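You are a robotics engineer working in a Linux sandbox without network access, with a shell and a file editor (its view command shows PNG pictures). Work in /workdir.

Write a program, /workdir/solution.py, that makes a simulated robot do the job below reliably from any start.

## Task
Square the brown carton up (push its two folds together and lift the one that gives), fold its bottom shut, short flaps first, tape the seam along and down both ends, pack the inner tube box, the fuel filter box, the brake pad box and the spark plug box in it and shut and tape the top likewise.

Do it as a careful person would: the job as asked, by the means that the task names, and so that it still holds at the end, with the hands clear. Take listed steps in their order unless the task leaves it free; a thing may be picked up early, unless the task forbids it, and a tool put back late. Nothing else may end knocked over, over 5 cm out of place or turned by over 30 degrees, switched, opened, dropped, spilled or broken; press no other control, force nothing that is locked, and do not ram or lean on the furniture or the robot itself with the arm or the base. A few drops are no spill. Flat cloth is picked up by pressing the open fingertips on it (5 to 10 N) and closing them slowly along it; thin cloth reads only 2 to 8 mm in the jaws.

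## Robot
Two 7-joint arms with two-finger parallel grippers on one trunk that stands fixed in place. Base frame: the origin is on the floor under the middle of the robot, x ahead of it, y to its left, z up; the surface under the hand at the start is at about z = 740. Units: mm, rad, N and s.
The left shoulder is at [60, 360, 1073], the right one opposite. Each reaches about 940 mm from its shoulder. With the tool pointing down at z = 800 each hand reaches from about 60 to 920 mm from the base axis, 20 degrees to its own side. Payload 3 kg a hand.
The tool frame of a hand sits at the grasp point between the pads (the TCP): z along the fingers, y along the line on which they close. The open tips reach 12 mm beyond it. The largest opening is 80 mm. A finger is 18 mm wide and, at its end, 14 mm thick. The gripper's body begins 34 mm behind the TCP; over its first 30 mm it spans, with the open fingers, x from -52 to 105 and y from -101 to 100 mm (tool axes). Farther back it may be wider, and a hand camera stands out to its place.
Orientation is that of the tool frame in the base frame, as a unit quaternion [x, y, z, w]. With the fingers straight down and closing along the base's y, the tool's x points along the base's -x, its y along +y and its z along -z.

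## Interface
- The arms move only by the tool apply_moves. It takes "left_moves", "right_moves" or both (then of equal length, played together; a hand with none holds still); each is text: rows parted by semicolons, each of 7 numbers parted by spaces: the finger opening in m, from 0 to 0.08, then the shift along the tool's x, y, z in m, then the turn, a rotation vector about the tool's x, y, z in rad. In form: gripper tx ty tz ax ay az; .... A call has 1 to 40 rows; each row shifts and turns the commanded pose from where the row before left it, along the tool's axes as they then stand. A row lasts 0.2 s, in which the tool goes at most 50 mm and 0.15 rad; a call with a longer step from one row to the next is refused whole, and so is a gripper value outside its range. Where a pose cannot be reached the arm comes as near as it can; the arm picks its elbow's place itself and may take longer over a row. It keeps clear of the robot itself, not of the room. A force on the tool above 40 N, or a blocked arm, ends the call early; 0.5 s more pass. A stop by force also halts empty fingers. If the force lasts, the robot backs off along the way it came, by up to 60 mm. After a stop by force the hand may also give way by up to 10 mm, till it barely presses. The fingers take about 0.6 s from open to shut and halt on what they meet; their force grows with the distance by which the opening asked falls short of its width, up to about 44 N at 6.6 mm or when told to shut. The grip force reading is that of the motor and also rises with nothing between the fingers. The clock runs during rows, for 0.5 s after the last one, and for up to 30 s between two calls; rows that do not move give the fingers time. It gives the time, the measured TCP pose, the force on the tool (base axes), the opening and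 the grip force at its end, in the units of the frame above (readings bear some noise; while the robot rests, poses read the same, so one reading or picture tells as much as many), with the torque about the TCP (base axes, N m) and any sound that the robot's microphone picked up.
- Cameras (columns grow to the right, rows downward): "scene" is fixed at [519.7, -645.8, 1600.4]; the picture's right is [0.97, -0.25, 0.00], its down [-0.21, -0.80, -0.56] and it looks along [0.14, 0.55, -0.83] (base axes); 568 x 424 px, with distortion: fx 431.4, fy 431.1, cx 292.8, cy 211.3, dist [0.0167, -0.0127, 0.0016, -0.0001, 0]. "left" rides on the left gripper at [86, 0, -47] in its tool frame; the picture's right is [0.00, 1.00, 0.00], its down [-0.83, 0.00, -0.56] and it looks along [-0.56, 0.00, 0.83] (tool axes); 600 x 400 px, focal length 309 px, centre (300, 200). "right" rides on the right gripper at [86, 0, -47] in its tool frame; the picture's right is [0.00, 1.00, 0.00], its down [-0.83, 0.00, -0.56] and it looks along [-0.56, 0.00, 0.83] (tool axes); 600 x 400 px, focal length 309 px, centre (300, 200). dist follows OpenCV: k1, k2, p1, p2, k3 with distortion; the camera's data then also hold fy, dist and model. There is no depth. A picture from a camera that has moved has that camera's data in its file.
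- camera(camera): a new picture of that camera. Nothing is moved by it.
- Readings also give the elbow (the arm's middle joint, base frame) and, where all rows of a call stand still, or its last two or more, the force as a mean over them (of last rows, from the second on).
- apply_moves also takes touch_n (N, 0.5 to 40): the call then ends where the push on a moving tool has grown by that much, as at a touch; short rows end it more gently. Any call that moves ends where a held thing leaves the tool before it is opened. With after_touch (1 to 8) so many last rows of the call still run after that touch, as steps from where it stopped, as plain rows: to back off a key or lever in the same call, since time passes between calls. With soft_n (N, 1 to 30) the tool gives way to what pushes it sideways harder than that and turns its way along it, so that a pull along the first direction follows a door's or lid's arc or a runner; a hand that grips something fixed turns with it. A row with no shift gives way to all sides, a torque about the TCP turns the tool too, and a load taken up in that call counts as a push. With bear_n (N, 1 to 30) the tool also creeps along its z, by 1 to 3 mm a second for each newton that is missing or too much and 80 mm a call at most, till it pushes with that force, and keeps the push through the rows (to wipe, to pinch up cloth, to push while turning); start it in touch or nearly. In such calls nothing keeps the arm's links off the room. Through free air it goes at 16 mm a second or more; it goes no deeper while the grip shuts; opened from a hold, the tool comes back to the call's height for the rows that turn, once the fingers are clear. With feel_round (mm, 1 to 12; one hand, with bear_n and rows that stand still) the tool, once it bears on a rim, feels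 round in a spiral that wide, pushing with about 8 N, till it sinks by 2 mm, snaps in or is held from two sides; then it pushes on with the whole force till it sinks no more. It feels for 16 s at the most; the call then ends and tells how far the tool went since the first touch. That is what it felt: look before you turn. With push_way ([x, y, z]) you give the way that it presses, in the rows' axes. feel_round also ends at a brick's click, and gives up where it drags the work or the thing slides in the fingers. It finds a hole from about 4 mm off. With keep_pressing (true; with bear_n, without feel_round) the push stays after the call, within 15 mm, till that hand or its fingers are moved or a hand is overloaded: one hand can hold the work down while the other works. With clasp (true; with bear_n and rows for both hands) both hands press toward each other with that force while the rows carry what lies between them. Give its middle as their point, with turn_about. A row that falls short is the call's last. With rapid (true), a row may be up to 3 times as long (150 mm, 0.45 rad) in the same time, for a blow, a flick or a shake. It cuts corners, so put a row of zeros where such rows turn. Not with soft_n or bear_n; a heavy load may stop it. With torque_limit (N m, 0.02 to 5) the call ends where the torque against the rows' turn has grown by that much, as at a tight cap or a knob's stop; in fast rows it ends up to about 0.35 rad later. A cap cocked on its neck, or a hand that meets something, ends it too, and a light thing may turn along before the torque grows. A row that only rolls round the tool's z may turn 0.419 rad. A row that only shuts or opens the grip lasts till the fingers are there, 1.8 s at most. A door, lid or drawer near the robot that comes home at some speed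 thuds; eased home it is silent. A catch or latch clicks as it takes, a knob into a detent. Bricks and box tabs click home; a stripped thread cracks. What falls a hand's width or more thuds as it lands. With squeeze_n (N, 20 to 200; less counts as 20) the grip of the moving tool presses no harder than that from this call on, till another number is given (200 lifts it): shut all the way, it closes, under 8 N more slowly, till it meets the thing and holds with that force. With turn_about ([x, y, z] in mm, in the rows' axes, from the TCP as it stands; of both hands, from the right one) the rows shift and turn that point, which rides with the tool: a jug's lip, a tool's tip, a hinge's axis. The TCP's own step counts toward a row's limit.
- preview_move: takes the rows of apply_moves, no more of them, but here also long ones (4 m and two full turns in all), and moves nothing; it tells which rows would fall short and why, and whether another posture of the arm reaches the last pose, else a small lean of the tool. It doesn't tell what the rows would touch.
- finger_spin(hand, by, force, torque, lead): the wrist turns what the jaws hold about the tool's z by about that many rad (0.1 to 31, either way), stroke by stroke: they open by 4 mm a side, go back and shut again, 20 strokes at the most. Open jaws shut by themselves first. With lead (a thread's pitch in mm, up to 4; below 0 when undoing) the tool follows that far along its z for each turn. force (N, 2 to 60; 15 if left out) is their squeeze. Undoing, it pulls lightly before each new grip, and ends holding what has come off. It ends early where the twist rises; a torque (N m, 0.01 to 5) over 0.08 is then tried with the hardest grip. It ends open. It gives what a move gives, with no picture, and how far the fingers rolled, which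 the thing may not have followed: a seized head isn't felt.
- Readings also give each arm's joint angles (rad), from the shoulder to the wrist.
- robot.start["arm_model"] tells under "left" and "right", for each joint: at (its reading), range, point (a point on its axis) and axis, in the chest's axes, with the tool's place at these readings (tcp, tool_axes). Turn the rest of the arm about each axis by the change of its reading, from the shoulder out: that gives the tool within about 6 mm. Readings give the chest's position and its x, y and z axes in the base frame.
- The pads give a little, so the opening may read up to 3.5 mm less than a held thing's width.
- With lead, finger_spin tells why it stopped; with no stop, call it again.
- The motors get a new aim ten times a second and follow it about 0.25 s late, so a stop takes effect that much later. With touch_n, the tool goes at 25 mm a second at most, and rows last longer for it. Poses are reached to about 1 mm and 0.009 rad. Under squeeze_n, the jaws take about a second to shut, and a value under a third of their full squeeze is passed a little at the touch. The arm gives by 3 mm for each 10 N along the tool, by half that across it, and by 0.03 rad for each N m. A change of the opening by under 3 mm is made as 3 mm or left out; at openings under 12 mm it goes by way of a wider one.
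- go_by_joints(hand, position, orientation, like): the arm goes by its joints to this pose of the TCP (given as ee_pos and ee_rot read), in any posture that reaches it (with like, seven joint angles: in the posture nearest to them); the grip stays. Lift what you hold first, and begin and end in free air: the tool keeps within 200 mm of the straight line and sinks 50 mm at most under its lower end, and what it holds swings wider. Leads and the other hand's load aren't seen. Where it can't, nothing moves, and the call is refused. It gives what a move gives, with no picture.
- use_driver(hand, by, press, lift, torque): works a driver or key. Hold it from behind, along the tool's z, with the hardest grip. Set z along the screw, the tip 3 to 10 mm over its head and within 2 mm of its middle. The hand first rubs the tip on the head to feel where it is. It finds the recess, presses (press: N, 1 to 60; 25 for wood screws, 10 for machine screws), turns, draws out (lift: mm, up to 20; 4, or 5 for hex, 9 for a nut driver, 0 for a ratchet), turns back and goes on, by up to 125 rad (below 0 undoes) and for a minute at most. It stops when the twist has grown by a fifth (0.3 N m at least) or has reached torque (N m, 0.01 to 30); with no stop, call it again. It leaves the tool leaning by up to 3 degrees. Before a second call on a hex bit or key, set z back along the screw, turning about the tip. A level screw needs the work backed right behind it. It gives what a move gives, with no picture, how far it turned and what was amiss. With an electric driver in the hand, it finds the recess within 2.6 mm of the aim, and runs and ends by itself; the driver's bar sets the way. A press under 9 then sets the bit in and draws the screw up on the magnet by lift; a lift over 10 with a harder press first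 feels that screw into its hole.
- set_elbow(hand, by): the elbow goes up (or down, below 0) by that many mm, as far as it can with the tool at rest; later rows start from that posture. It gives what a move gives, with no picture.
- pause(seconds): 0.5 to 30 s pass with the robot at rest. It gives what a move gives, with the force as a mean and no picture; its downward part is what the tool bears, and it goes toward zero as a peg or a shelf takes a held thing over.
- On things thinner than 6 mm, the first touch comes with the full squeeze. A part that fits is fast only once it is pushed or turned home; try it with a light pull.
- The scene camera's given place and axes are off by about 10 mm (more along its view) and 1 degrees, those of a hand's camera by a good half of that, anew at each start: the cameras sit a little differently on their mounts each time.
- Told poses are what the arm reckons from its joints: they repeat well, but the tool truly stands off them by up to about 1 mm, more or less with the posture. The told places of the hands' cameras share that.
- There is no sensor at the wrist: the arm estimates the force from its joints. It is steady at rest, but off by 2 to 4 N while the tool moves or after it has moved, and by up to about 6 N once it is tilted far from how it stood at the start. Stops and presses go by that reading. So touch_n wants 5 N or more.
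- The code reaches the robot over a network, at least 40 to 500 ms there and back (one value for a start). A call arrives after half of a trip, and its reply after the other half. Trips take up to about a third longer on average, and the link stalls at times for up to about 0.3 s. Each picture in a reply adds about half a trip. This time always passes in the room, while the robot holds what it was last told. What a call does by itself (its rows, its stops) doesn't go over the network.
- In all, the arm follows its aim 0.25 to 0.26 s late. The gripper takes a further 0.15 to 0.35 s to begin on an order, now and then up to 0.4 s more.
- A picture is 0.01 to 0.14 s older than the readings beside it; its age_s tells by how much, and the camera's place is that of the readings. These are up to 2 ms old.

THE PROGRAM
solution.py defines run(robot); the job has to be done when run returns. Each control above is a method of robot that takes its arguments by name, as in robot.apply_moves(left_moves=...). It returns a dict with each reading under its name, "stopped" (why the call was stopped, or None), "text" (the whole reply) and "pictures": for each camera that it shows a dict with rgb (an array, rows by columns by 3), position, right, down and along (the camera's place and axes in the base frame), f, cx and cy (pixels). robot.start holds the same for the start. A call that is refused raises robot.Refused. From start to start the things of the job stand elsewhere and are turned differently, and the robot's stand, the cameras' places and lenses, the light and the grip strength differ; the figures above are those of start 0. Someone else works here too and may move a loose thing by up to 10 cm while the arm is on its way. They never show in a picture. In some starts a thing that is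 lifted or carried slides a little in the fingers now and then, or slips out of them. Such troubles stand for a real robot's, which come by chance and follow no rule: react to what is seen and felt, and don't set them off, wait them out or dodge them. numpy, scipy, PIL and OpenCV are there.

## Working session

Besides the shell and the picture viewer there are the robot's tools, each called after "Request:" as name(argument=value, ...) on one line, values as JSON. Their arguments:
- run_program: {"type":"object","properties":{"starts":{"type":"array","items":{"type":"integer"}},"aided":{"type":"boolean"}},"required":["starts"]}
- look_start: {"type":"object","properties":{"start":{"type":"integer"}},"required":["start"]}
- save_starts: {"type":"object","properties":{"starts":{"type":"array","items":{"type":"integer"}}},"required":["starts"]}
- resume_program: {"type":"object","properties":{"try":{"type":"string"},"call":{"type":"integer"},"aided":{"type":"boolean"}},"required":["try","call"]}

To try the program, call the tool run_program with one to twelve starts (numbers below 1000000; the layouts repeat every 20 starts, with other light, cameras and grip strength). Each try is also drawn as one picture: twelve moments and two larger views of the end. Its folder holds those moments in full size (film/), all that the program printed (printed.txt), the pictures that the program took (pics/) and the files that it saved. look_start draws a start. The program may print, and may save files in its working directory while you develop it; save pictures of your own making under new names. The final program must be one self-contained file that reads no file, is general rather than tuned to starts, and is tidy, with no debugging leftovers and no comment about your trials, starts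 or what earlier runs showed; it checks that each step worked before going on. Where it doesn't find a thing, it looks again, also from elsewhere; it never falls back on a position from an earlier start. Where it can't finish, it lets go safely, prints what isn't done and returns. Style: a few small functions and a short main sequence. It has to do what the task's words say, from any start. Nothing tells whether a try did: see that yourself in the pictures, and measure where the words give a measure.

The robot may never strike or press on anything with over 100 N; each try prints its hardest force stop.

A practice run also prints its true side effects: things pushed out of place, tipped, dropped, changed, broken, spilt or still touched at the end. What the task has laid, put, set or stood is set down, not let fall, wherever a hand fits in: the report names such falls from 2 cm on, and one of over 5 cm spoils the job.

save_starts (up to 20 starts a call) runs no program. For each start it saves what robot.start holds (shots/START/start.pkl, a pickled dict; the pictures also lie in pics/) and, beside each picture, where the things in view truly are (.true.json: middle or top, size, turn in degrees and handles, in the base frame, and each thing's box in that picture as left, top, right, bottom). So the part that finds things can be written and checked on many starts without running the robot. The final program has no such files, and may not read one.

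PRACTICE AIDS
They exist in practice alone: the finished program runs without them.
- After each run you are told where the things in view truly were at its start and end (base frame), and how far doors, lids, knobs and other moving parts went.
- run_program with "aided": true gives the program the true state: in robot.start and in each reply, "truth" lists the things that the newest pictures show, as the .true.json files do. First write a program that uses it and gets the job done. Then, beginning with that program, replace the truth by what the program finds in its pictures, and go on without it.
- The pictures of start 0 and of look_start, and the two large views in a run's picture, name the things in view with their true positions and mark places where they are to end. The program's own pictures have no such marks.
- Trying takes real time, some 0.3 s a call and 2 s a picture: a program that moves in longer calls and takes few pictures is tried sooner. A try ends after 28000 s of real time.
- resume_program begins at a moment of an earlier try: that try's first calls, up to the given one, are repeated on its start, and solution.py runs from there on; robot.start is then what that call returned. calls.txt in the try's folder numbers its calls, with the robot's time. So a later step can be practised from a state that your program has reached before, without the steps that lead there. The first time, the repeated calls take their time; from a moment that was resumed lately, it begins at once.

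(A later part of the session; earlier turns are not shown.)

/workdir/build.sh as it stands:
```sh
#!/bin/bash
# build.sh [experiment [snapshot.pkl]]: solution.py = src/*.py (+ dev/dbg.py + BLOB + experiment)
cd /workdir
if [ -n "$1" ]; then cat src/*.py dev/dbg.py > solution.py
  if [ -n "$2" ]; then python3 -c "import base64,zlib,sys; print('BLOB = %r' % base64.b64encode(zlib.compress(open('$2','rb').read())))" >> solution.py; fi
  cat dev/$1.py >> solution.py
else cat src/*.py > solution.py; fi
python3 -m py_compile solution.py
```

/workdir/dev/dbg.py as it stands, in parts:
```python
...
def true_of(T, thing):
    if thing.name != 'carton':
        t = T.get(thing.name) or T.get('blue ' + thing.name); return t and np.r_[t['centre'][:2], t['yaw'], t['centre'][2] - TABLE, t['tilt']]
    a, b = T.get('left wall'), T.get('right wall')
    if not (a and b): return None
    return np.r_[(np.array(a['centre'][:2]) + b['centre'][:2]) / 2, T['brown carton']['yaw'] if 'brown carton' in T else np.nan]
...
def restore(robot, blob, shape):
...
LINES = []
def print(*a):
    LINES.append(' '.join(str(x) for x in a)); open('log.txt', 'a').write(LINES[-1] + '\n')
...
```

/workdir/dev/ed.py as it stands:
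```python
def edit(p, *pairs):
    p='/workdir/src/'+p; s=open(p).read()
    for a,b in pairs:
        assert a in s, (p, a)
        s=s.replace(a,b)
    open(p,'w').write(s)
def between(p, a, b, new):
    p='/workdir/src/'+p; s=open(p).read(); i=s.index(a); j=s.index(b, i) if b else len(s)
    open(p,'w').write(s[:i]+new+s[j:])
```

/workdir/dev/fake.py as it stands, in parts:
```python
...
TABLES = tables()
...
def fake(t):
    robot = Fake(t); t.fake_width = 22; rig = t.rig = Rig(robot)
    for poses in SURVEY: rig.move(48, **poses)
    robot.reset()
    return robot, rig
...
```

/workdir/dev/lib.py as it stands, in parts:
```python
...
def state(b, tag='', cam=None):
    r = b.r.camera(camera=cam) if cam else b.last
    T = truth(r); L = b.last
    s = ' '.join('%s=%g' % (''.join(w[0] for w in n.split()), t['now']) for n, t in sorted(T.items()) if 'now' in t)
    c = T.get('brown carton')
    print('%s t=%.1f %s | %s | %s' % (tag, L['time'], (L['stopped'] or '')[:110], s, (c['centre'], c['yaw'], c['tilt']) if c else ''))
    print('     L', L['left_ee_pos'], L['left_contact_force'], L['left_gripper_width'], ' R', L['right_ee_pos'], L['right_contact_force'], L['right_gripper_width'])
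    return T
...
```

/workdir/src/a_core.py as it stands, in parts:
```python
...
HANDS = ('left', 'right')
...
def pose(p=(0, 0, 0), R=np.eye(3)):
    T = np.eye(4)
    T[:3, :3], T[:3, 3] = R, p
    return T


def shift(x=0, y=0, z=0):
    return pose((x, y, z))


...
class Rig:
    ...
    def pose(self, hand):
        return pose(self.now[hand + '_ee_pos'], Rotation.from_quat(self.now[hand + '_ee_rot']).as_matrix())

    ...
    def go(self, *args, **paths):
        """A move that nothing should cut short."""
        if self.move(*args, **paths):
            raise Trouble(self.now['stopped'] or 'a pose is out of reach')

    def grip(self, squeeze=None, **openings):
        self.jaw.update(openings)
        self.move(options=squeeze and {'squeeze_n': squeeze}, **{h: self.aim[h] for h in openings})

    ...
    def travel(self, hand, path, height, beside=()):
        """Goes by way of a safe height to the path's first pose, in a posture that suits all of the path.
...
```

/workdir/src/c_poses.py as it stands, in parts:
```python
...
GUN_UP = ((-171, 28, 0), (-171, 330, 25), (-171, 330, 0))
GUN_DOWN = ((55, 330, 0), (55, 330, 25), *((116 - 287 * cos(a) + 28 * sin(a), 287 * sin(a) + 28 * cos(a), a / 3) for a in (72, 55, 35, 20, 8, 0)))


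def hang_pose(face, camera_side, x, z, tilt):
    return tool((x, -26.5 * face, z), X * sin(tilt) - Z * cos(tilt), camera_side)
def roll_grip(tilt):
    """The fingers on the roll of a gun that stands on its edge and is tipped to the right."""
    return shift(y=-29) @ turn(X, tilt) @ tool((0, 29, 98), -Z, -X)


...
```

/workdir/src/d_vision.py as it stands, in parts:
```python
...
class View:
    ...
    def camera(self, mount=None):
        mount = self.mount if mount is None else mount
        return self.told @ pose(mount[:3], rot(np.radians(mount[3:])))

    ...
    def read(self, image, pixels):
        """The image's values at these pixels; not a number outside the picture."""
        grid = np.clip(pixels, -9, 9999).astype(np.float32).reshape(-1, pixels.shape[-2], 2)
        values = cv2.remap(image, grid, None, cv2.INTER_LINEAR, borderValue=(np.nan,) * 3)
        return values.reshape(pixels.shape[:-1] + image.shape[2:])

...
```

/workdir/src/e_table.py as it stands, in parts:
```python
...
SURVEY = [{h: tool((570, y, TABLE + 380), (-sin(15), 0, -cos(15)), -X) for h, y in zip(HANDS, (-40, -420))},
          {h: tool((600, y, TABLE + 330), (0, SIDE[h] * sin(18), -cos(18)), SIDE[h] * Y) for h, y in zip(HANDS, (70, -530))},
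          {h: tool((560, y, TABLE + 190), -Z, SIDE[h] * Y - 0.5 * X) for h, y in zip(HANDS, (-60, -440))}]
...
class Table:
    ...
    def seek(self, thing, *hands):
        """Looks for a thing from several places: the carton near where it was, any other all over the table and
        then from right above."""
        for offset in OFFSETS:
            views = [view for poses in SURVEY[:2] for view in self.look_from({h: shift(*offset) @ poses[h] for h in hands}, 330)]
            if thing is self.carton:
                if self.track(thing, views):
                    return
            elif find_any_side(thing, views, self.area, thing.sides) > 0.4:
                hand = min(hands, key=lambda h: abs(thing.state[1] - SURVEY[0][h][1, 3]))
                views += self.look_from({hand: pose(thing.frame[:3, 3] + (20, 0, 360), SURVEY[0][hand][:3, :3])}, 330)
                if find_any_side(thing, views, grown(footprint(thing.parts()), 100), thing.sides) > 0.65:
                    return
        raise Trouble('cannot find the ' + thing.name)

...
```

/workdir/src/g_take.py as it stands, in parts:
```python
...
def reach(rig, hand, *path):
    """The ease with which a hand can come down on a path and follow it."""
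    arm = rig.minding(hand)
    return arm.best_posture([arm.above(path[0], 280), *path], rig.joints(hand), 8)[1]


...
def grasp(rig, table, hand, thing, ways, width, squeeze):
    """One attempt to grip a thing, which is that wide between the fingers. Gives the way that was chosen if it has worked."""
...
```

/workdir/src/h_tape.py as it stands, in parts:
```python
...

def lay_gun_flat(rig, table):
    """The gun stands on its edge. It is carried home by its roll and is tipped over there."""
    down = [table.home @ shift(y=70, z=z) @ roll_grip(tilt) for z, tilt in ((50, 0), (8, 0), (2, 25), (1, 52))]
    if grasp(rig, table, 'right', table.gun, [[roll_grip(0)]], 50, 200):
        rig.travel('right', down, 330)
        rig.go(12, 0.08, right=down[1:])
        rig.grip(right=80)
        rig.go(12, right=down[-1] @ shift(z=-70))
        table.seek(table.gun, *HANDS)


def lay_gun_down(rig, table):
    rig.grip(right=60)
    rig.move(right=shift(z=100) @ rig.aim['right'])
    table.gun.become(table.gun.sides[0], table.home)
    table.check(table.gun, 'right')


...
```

```bash
cd /workdir && python3 - <<'EOF'
exec(open('/workdir/dev/ed.py').read())
edit('e_table.py', ("""SURVEY[0][hand][:3, :3])}, 330)
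""", """SURVEY[0][hand][:3, :3])}, 330)
                self.rig.travel(hand, [SURVEY[1][hand]], 330)
"""))
EOF
cat > dev/e25.py <<'EOF'
PEEK = False
def run(robot):
    rig, table = restore(robot, BLOB, flat_shape); gun = table.gun; rig.aim = {h: rig.pose(h) for h in HANDS}; rig.jaw['right'] = 60
    try:
        rig.robot.camera(camera='scene'); t = true_of(rig.robot.T, gun); print('true', t)
        table.seek(gun, *HANDS); print(gun.sides.index(gun.shape))
        if gun.sides.index(gun.shape) > 1:
            lay_gun_flat(rig, table); print(gun.sides.index(gun.shape), gun.state)
            rig.robot.camera(camera='scene'); print('true', true_of(rig.robot.T, gun))
    except Exception: print('Error', traceback.format_exc()[-300:])
    builtins.print('\n'.join(l[:170] for l in LINES))
EOF
./build.sh e25 runs/097_start1/snap_15.pkl
```

```text
(no output)
```

Request:
resume_program(try="097_start1", call=26, aided=true)

```text
start 1: the program ran to its end; ended at 109 s after 21 calls; force stops 0; side effects: pc gun is still touched; picture: runs/099_start1/film.png
truly, at the start (base frame, mm): brown carton middle [636.0, -125.0, 742.0], turned -59.0 degrees; inner tube box middle [682.0, 72.0, 762.0], turned 164.0 degrees; brown carton inside top [593.0, -151.0, 818.0], turned -59.0 degrees; fuel filter box middle [777.0, 184.0, 760.0], turned 27.0 degrees; brake pad box middle [548.0, 164.0, 751.0], turned -5.0 degrees; spark plug box middle [489.0, 73.0, 753.0], turned 83.0 degrees; brown carton left bottom flap middle [543.0, -146.0, 748.0], turned to 0.0 degrees (shut 90.0, open 0.0); brown carton front bottom flap middle [556.0, -174.0, 742.0], turned to 0.0 degrees (shut 90.0, open 0.0); brown carton back bottom flap middle [634.0, -302.0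, 751.0], turned to 0.0 degrees (shut 90.0, open 0.0); brown carton left wall middle [620.0, -99.0, 748.0], turned to 2.0 degrees (shut 90.0, open 0.0); brown carton right bottom flap middle [653.0, -325.0, 744.0], turned to -0.0 degrees (shut 90.0, open 0.0); brown carton back wall middle [714.0, -253.0, 751.0], turned to 178.0 degrees (shut 90.0, open 0.0); brown carton left top flap middle [697.0, -52.0, 748.0], turned to 0.0 degrees (shut 90.0, open 0.0); brown carton front top flap middle [716.0, -76.0, 742.0], turned to 0.0 degrees (shut 90.0, open 0.0); brown carton back top flap middle [794.0, -204.0, 751.0], turned to 0.0 degrees (shut 90.0, open 0.0); blue tape gun middle [661.0, -525.0, 769.0], turned 30.0 degrees
truly, at the end (base frame, mm): brown carton middle [636.0, -125.0, 742.0], turned -58.0 degrees; inner tube box middle [682.0, 72.0, 762.0], turned 164.0 degrees; brown carton inside top [593.0, -151.0, 818.0], turned -58.0 degrees; fuel filter box middle [777.0, 184.0, 760.0], turned 27.0 degrees; brake pad box middle [548.0, 164.0, 751.0], turned -5.0 degrees; spark plug box middle [489.0, 73.0, 753.0], turned 83.0 degrees; blue tape gun middle [647.0, -501.0, 785.0], turned 14.0 degrees; brown carton right bottom flap middle [653.0, -325.0, 744.0], turned to -0.0 degrees (shut 90.0, open 0.0); brown carton back bottom flap middle [634.0, -302.0, 751.0], turned to 0.1 degrees (shut 90.0, open 0.0); brown carton back wall middle [714.0, -252.0, 751.0], turned to 178.0 degrees (shut 90.0, open 0.0); brown carton back top flap middle [794.0, -203.0, 751.0], turned to 0.0 degrees (shut 90.0, open 0.0); brown carton left top flap middle [697.0, -52.0, 748.0], turned to 0.0 degrees (shut 90.0, open 0.0); brown carton left wall middle [620.0, -99.0,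 748.0], turned to 2.0 degrees (shut 90.0, open 0.0); brown carton front top flap middle [716.0, -76.0, 742.0], turned to 0.1 degrees (shut 90.0, open 0.0); brown carton front bottom flap middle [556.0, -174.0, 742.0], turned to 0.0 degrees (shut 90.0, open 0.0); brown carton left bottom flap middle [543.0, -146.0, 748.0], turned to 0.4 degrees (shut 90.0, open 0.0)
truly, parts that move: brown carton left bottom flap turns from 90 (shut) to 0 (open) degrees: 0 at the start, 0 to 0.4 on the way, 0.4 at the end; brown carton front bottom flap turns from 90 (shut) to 0 (open) degrees: 0 at the start, 0 to 0 on the way, 0 at the end; brown carton back bottom flap turns from 90 (shut) to 0 (open) degrees: 0 at the start, 0 to 0.1 on the way, 0.1 at the end; brown carton left wall turns from 90 (shut) to 0 (open) degrees: 2 at the start, 2 to 2 on the way, 2 at the end; brown carton right bottom flap turns from 90 (shut) to 0 (open) degrees: -0 at the start, -0 to -0 on the way, -0 at the end; brown carton back wall turns from 90 (shut) to 0 (open) degrees: 178 at the start, 178 to 178 on the way, 178 at the end; brown carton left top flap turns from 90 (shut) to 0 (open) degrees: 0 at the start, 0 to 0 on the way, 0 at the end; brown carton front top flap turns from 90 (shut) to 0 (open) degrees: 0 at the start, 0 to 0.1 on the way, 0.1 at the end
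true [ 499. -288.  -81.   50.   90.]
2
  #14 t=92 see tape True 0.82 was [ 504.3 -327.   -79.8] is [ 503.9 -325.6  -80.5] true [ 499. -288.  -81.   50.   90.] 
   #21 t=109 right hand out of reach, approached as far as the arm can: row 2 (row 2: the arm is stretched; short by 12.0 mm and 0.0 rad)
Error ^^^^^^^^^^
  File "solution.py", line 1359, in lay_gun_flat
    rig.go(12, right=down[-1] @ shift(z=-70))
    ~~~~~~^^^^^^^^^^^^^^^^^^^^^^^^^^^^^^^^^^^
  File "solu
```

```bash
cd /workdir && python3 - <<'EOF'
exec(open('/workdir/dev/ed.py').read())
between('h_tape.py', "def lay_gun_flat(", "def lay_gun_down(", '''def lay_gun_flat(rig, table):
    """The gun stands on its edge. It is carried by its roll to a place near its home and is tipped over there."""
    ways = [[table.home @ shift(x, 70, z) @ roll_grip(tilt) for z, tilt in GUN_OVER] for x in (0, -60, -120, -180)]
    over = max(ways, key=lambda way: min(0.15, reach(rig, 'right', *way)))
    if grasp(rig, table, 'right', table.gun, [[roll_grip(0)]], 50, 200):
        rig.travel('right', over, 330)
        rig.go(12, 0.08, right=over[1:-1])
        rig.grip(right=80)
        rig.go(12, right=over[-1])
        table.seek(table.gun, *HANDS)


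''')
edit('c_poses.py', ("""for a in (72, 55, 35, 20, 8, 0)))
""", """for a in (72, 55, 35, 20, 8, 0)))
# The height and the tilt of a gun that is set on its edge, tipped over and left.
GUN_OVER = ((50, 0), (8, 0), (2, 25), (1, 48), (70, 48))
"""))
EOF
cat > dev/t10.py <<'EOF'
exec(open('/workdir/dev/fake.py').read())
for n, t in TABLES.items():
    robot, rig = fake(t); print(n, t.gun.state.astype(int), ['%.2f' % reach(rig, 'right', *[t.home @ shift(x, 70, z) @ roll_grip(tilt) for z, tilt in GUN_OVER]) for x in (0, -60, -120, -180)])
EOF
python3 dev/t10.py; ./build.sh e25 runs/097_start1/snap_15.pkl
```

```text
0 [ 678 -570   10] ['0.50', '0.50', '0.50', '0.50']
1 [ 687 -497   29] ['0.36', '0.50', '0.50', '0.50']
2 [ 590 -441    0] ['0.50', '0.50', '0.35', '0.16']
3 [ 686 -637    0] ['0.41', '0.50', '0.50', '0.50']
4 [ 801 -553   -5] ['-9.00', '0.50', '0.50', '0.50']
5 [ 574 -469   -3] ['0.50', '0.50', '0.31', '0.12']
6 [ 779 -519  -16] ['0.50', '0.50', '0.50', '0.50']
7 [ 627 -470   10] ['0.50', '0.50', '0.44', '0.26']
8 [ 700 -498   22] ['0.43', '0.50', '0.50', '0.50']
9 [ 745 -595  -12] ['0.49', '0.50', '0.50', '0.50']
10 [ 679 -570   10] ['0.50', '0.50', '0.50', '0.50']
11 [ 689 -590   21] ['-9.00', '0.46', '0.50', '0.50']
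12 [ 704 -542   20] ['0.19', '0.50', '0.50', '0.50']
13 [ 665 -444    5] ['0.50', '0.50', '0.50', '0.38']
14 [ 787 -598   28] ['-9.00', '-9.00', '-9.00', '-9.00']
15 [ 520 -529   24] ['0.45', '0.31', '0.18', '0.07']
16 [ 697 -584    4] ['0.47', '0.50', '0.50', '0.50']
17 [ 702 -512   32] ['-9.00', '0.45', '0.50', '0.50']
18 [ 638 -585   -2] ['0.50', '0.50', '0.50', '0.40']
19 [ 570 -529   -5] ['0.50', '0.50', '0.33', '0.15']
```

Request:
resume_program(try="097_start1", call=26, aided=true)

```text
start 1: the program ran to its end; ended at 150 s after 33 calls; force stops 0; side effects: none; picture: runs/100_start1/film.png
truly, at the start (base frame, mm): brown carton middle [636.0, -125.0, 742.0], turned -59.0 degrees; inner tube box middle [682.0, 72.0, 762.0], turned 164.0 degrees; brown carton inside top [593.0, -151.0, 818.0], turned -59.0 degrees; fuel filter box middle [777.0, 184.0, 760.0], turned 27.0 degrees; brake pad box middle [548.0, 164.0, 751.0], turned -5.0 degrees; spark plug box middle [489.0, 73.0, 753.0], turned 83.0 degrees; brown carton left bottom flap middle [543.0, -146.0, 748.0], turned to 0.0 degrees (shut 90.0, open 0.0); brown carton front bottom flap middle [556.0, -174.0, 742.0], turned to 0.0 degrees (shut 90.0, open 0.0); brown carton back bottom flap middle [634.0, -302.0, 751.0], turned to 0.0 degrees (shut 90.0, open 0.0); brown carton left wall middle [620.0, -99.0, 748.0], turned to 2.0 degrees (shut 90.0, open 0.0); brown carton right bottom flap middle [653.0, -325.0, 744.0], turned to -0.0 degrees (shut 90.0, open 0.0); brown carton back wall middle [714.0, -253.0, 751.0], turned to 178.0 degrees (shut 90.0, open 0.0); brown carton left top flap middle [697.0, -52.0, 748.0], turned to 0.0 degrees (shut 90.0, open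 0.0); brown carton front top flap middle [716.0, -76.0, 742.0], turned to 0.0 degrees (shut 90.0, open 0.0); brown carton back top flap middle [794.0, -204.0, 751.0], turned to 0.0 degrees (shut 90.0, open 0.0); blue tape gun middle [661.0, -525.0, 769.0], turned 30.0 degrees
truly, at the end (base frame, mm): brown carton middle [636.0, -125.0, 742.0], turned -59.0 degrees; inner tube box middle [682.0, 72.0, 762.0], turned 164.0 degrees; brown carton inside top [594.0, -150.0, 819.0], turned -59.0 degrees; fuel filter box middle [777.0, 184.0, 760.0], turned 27.0 degrees; brake pad box middle [548.0, 164.0, 751.0], turned -5.0 degrees; spark plug box middle [489.0, 73.0, 753.0], turned 83.0 degrees; blue tape gun middle [679.0, -561.0, 769.0], turned 11.0 degrees; brown carton left top flap middle [697.0, -52.0, 748.0], turned to 0.0 degrees (shut 90.0, open 0.0); brown carton left wall middle [620.0, -99.0, 748.0], turned to 2.0 degrees (shut 90.0, open 0.0); brown carton front top flap middle [716.0, -76.0, 742.0], turned to 0.1 degrees (shut 90.0, open 0.0); brown carton right bottom flap middle [653.0, -325.0, 744.0], turned to -0.0 degrees (shut 90.0, open 0.0); brown carton left bottom flap middle [543.0, -146.0, 748.0], turned to 0.4 degrees (shut 90.0, open 0.0); brown carton back bottom flap middle [634.0, -301.0, 751.0], turned to 0.1 degrees (shut 90.0, open 0.0); brown carton front bottom flap middle [556.0, -173.0, 742.0], turned to -0.0 degrees (shut 90.0, open 0.0); brown carton right wall middle [730.0, -278.0, 744.0], turned to 2.0 degrees (shut 90.0, open 0.0); brown carton back wall middle [714.0, -252.0, 751.0], turned to 178.0 degrees (shut 90.0, open 0.0)
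truly, parts that move: brown carton left bottom flap turns from 90 (shut) to 0 (open) degrees: 0 at the start, 0 to 0.4 on the way, 0.4 at the end; brown carton front bottom flap turns from 90 (shut) to 0 (open) degrees: 0 at the start, 0 to 0 on the way, -0 at the end; brown carton back bottom flap turns from 90 (shut) to 0 (open) degrees: 0 at the start, 0 to 0.1 on the way, 0.1 at the end; brown carton left wall turns from 90 (shut) to 0 (open) degrees: 2 at the start, 2 to 2 on the way, 2 at the end; brown carton right bottom flap turns from 90 (shut) to 0 (open) degrees: -0 at the start, -0 to -0 on the way, -0 at the end; brown carton back wall turns from 90 (shut) to 0 (open) degrees: 178 at the start, 178 to 178 on the way, 178 at the end; brown carton left top flap turns from 90 (shut) to 0 (open) degrees: 0 at the start, 0 to 0 on the way, 0 at the end; brown carton front top flap turns from 90 (shut) to 0 (open) degrees: 0 at the start, 0 to 0.1 on the way, 0.1 at the end
true [ 499. -288.  -81.   50.   90.]
2
  #14 t=91 see tape True 0.82 was [ 504.4 -327.1  -79.7] is [ 503.9 -325.6  -80.4] true [ 499. -288.  -81.   50.   90.] 
0 [ 714.1 -545.2   11.1]
true [ 679. -561.   11.   29.    0.]
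```

```bash
cd /workdir; cat build.sh; wc -l src/*.py
```

```text
#!/bin/bash
# build.sh [experiment [snapshot.pkl]]: solution.py = src/*.py (+ dev/dbg.py + BLOB + experiment)
cd /workdir
if [ -n "$1" ]; then cat src/*.py dev/dbg.py > solution.py
  if [ -n "$2" ]; then python3 -c "import base64,zlib,sys; print('BLOB = %r' % base64.b64encode(zlib.compress(open('$2','rb').read())))" >> solution.py; fi
  cat dev/$1.py >> solution.py
else cat src/*.py > solution.py; fi
python3 -m py_compile solution.py
  343 src/a_core.py
  112 src/b_things.py
  173 src/c_poses.py
  213 src/d_vision.py
  206 src/e_table.py
  158 src/f_carton.py
  131 src/g_take.py
  116 src/h_tape.py
   77 src/i_pack.py
   54 src/j_main.py
 1583 total
```

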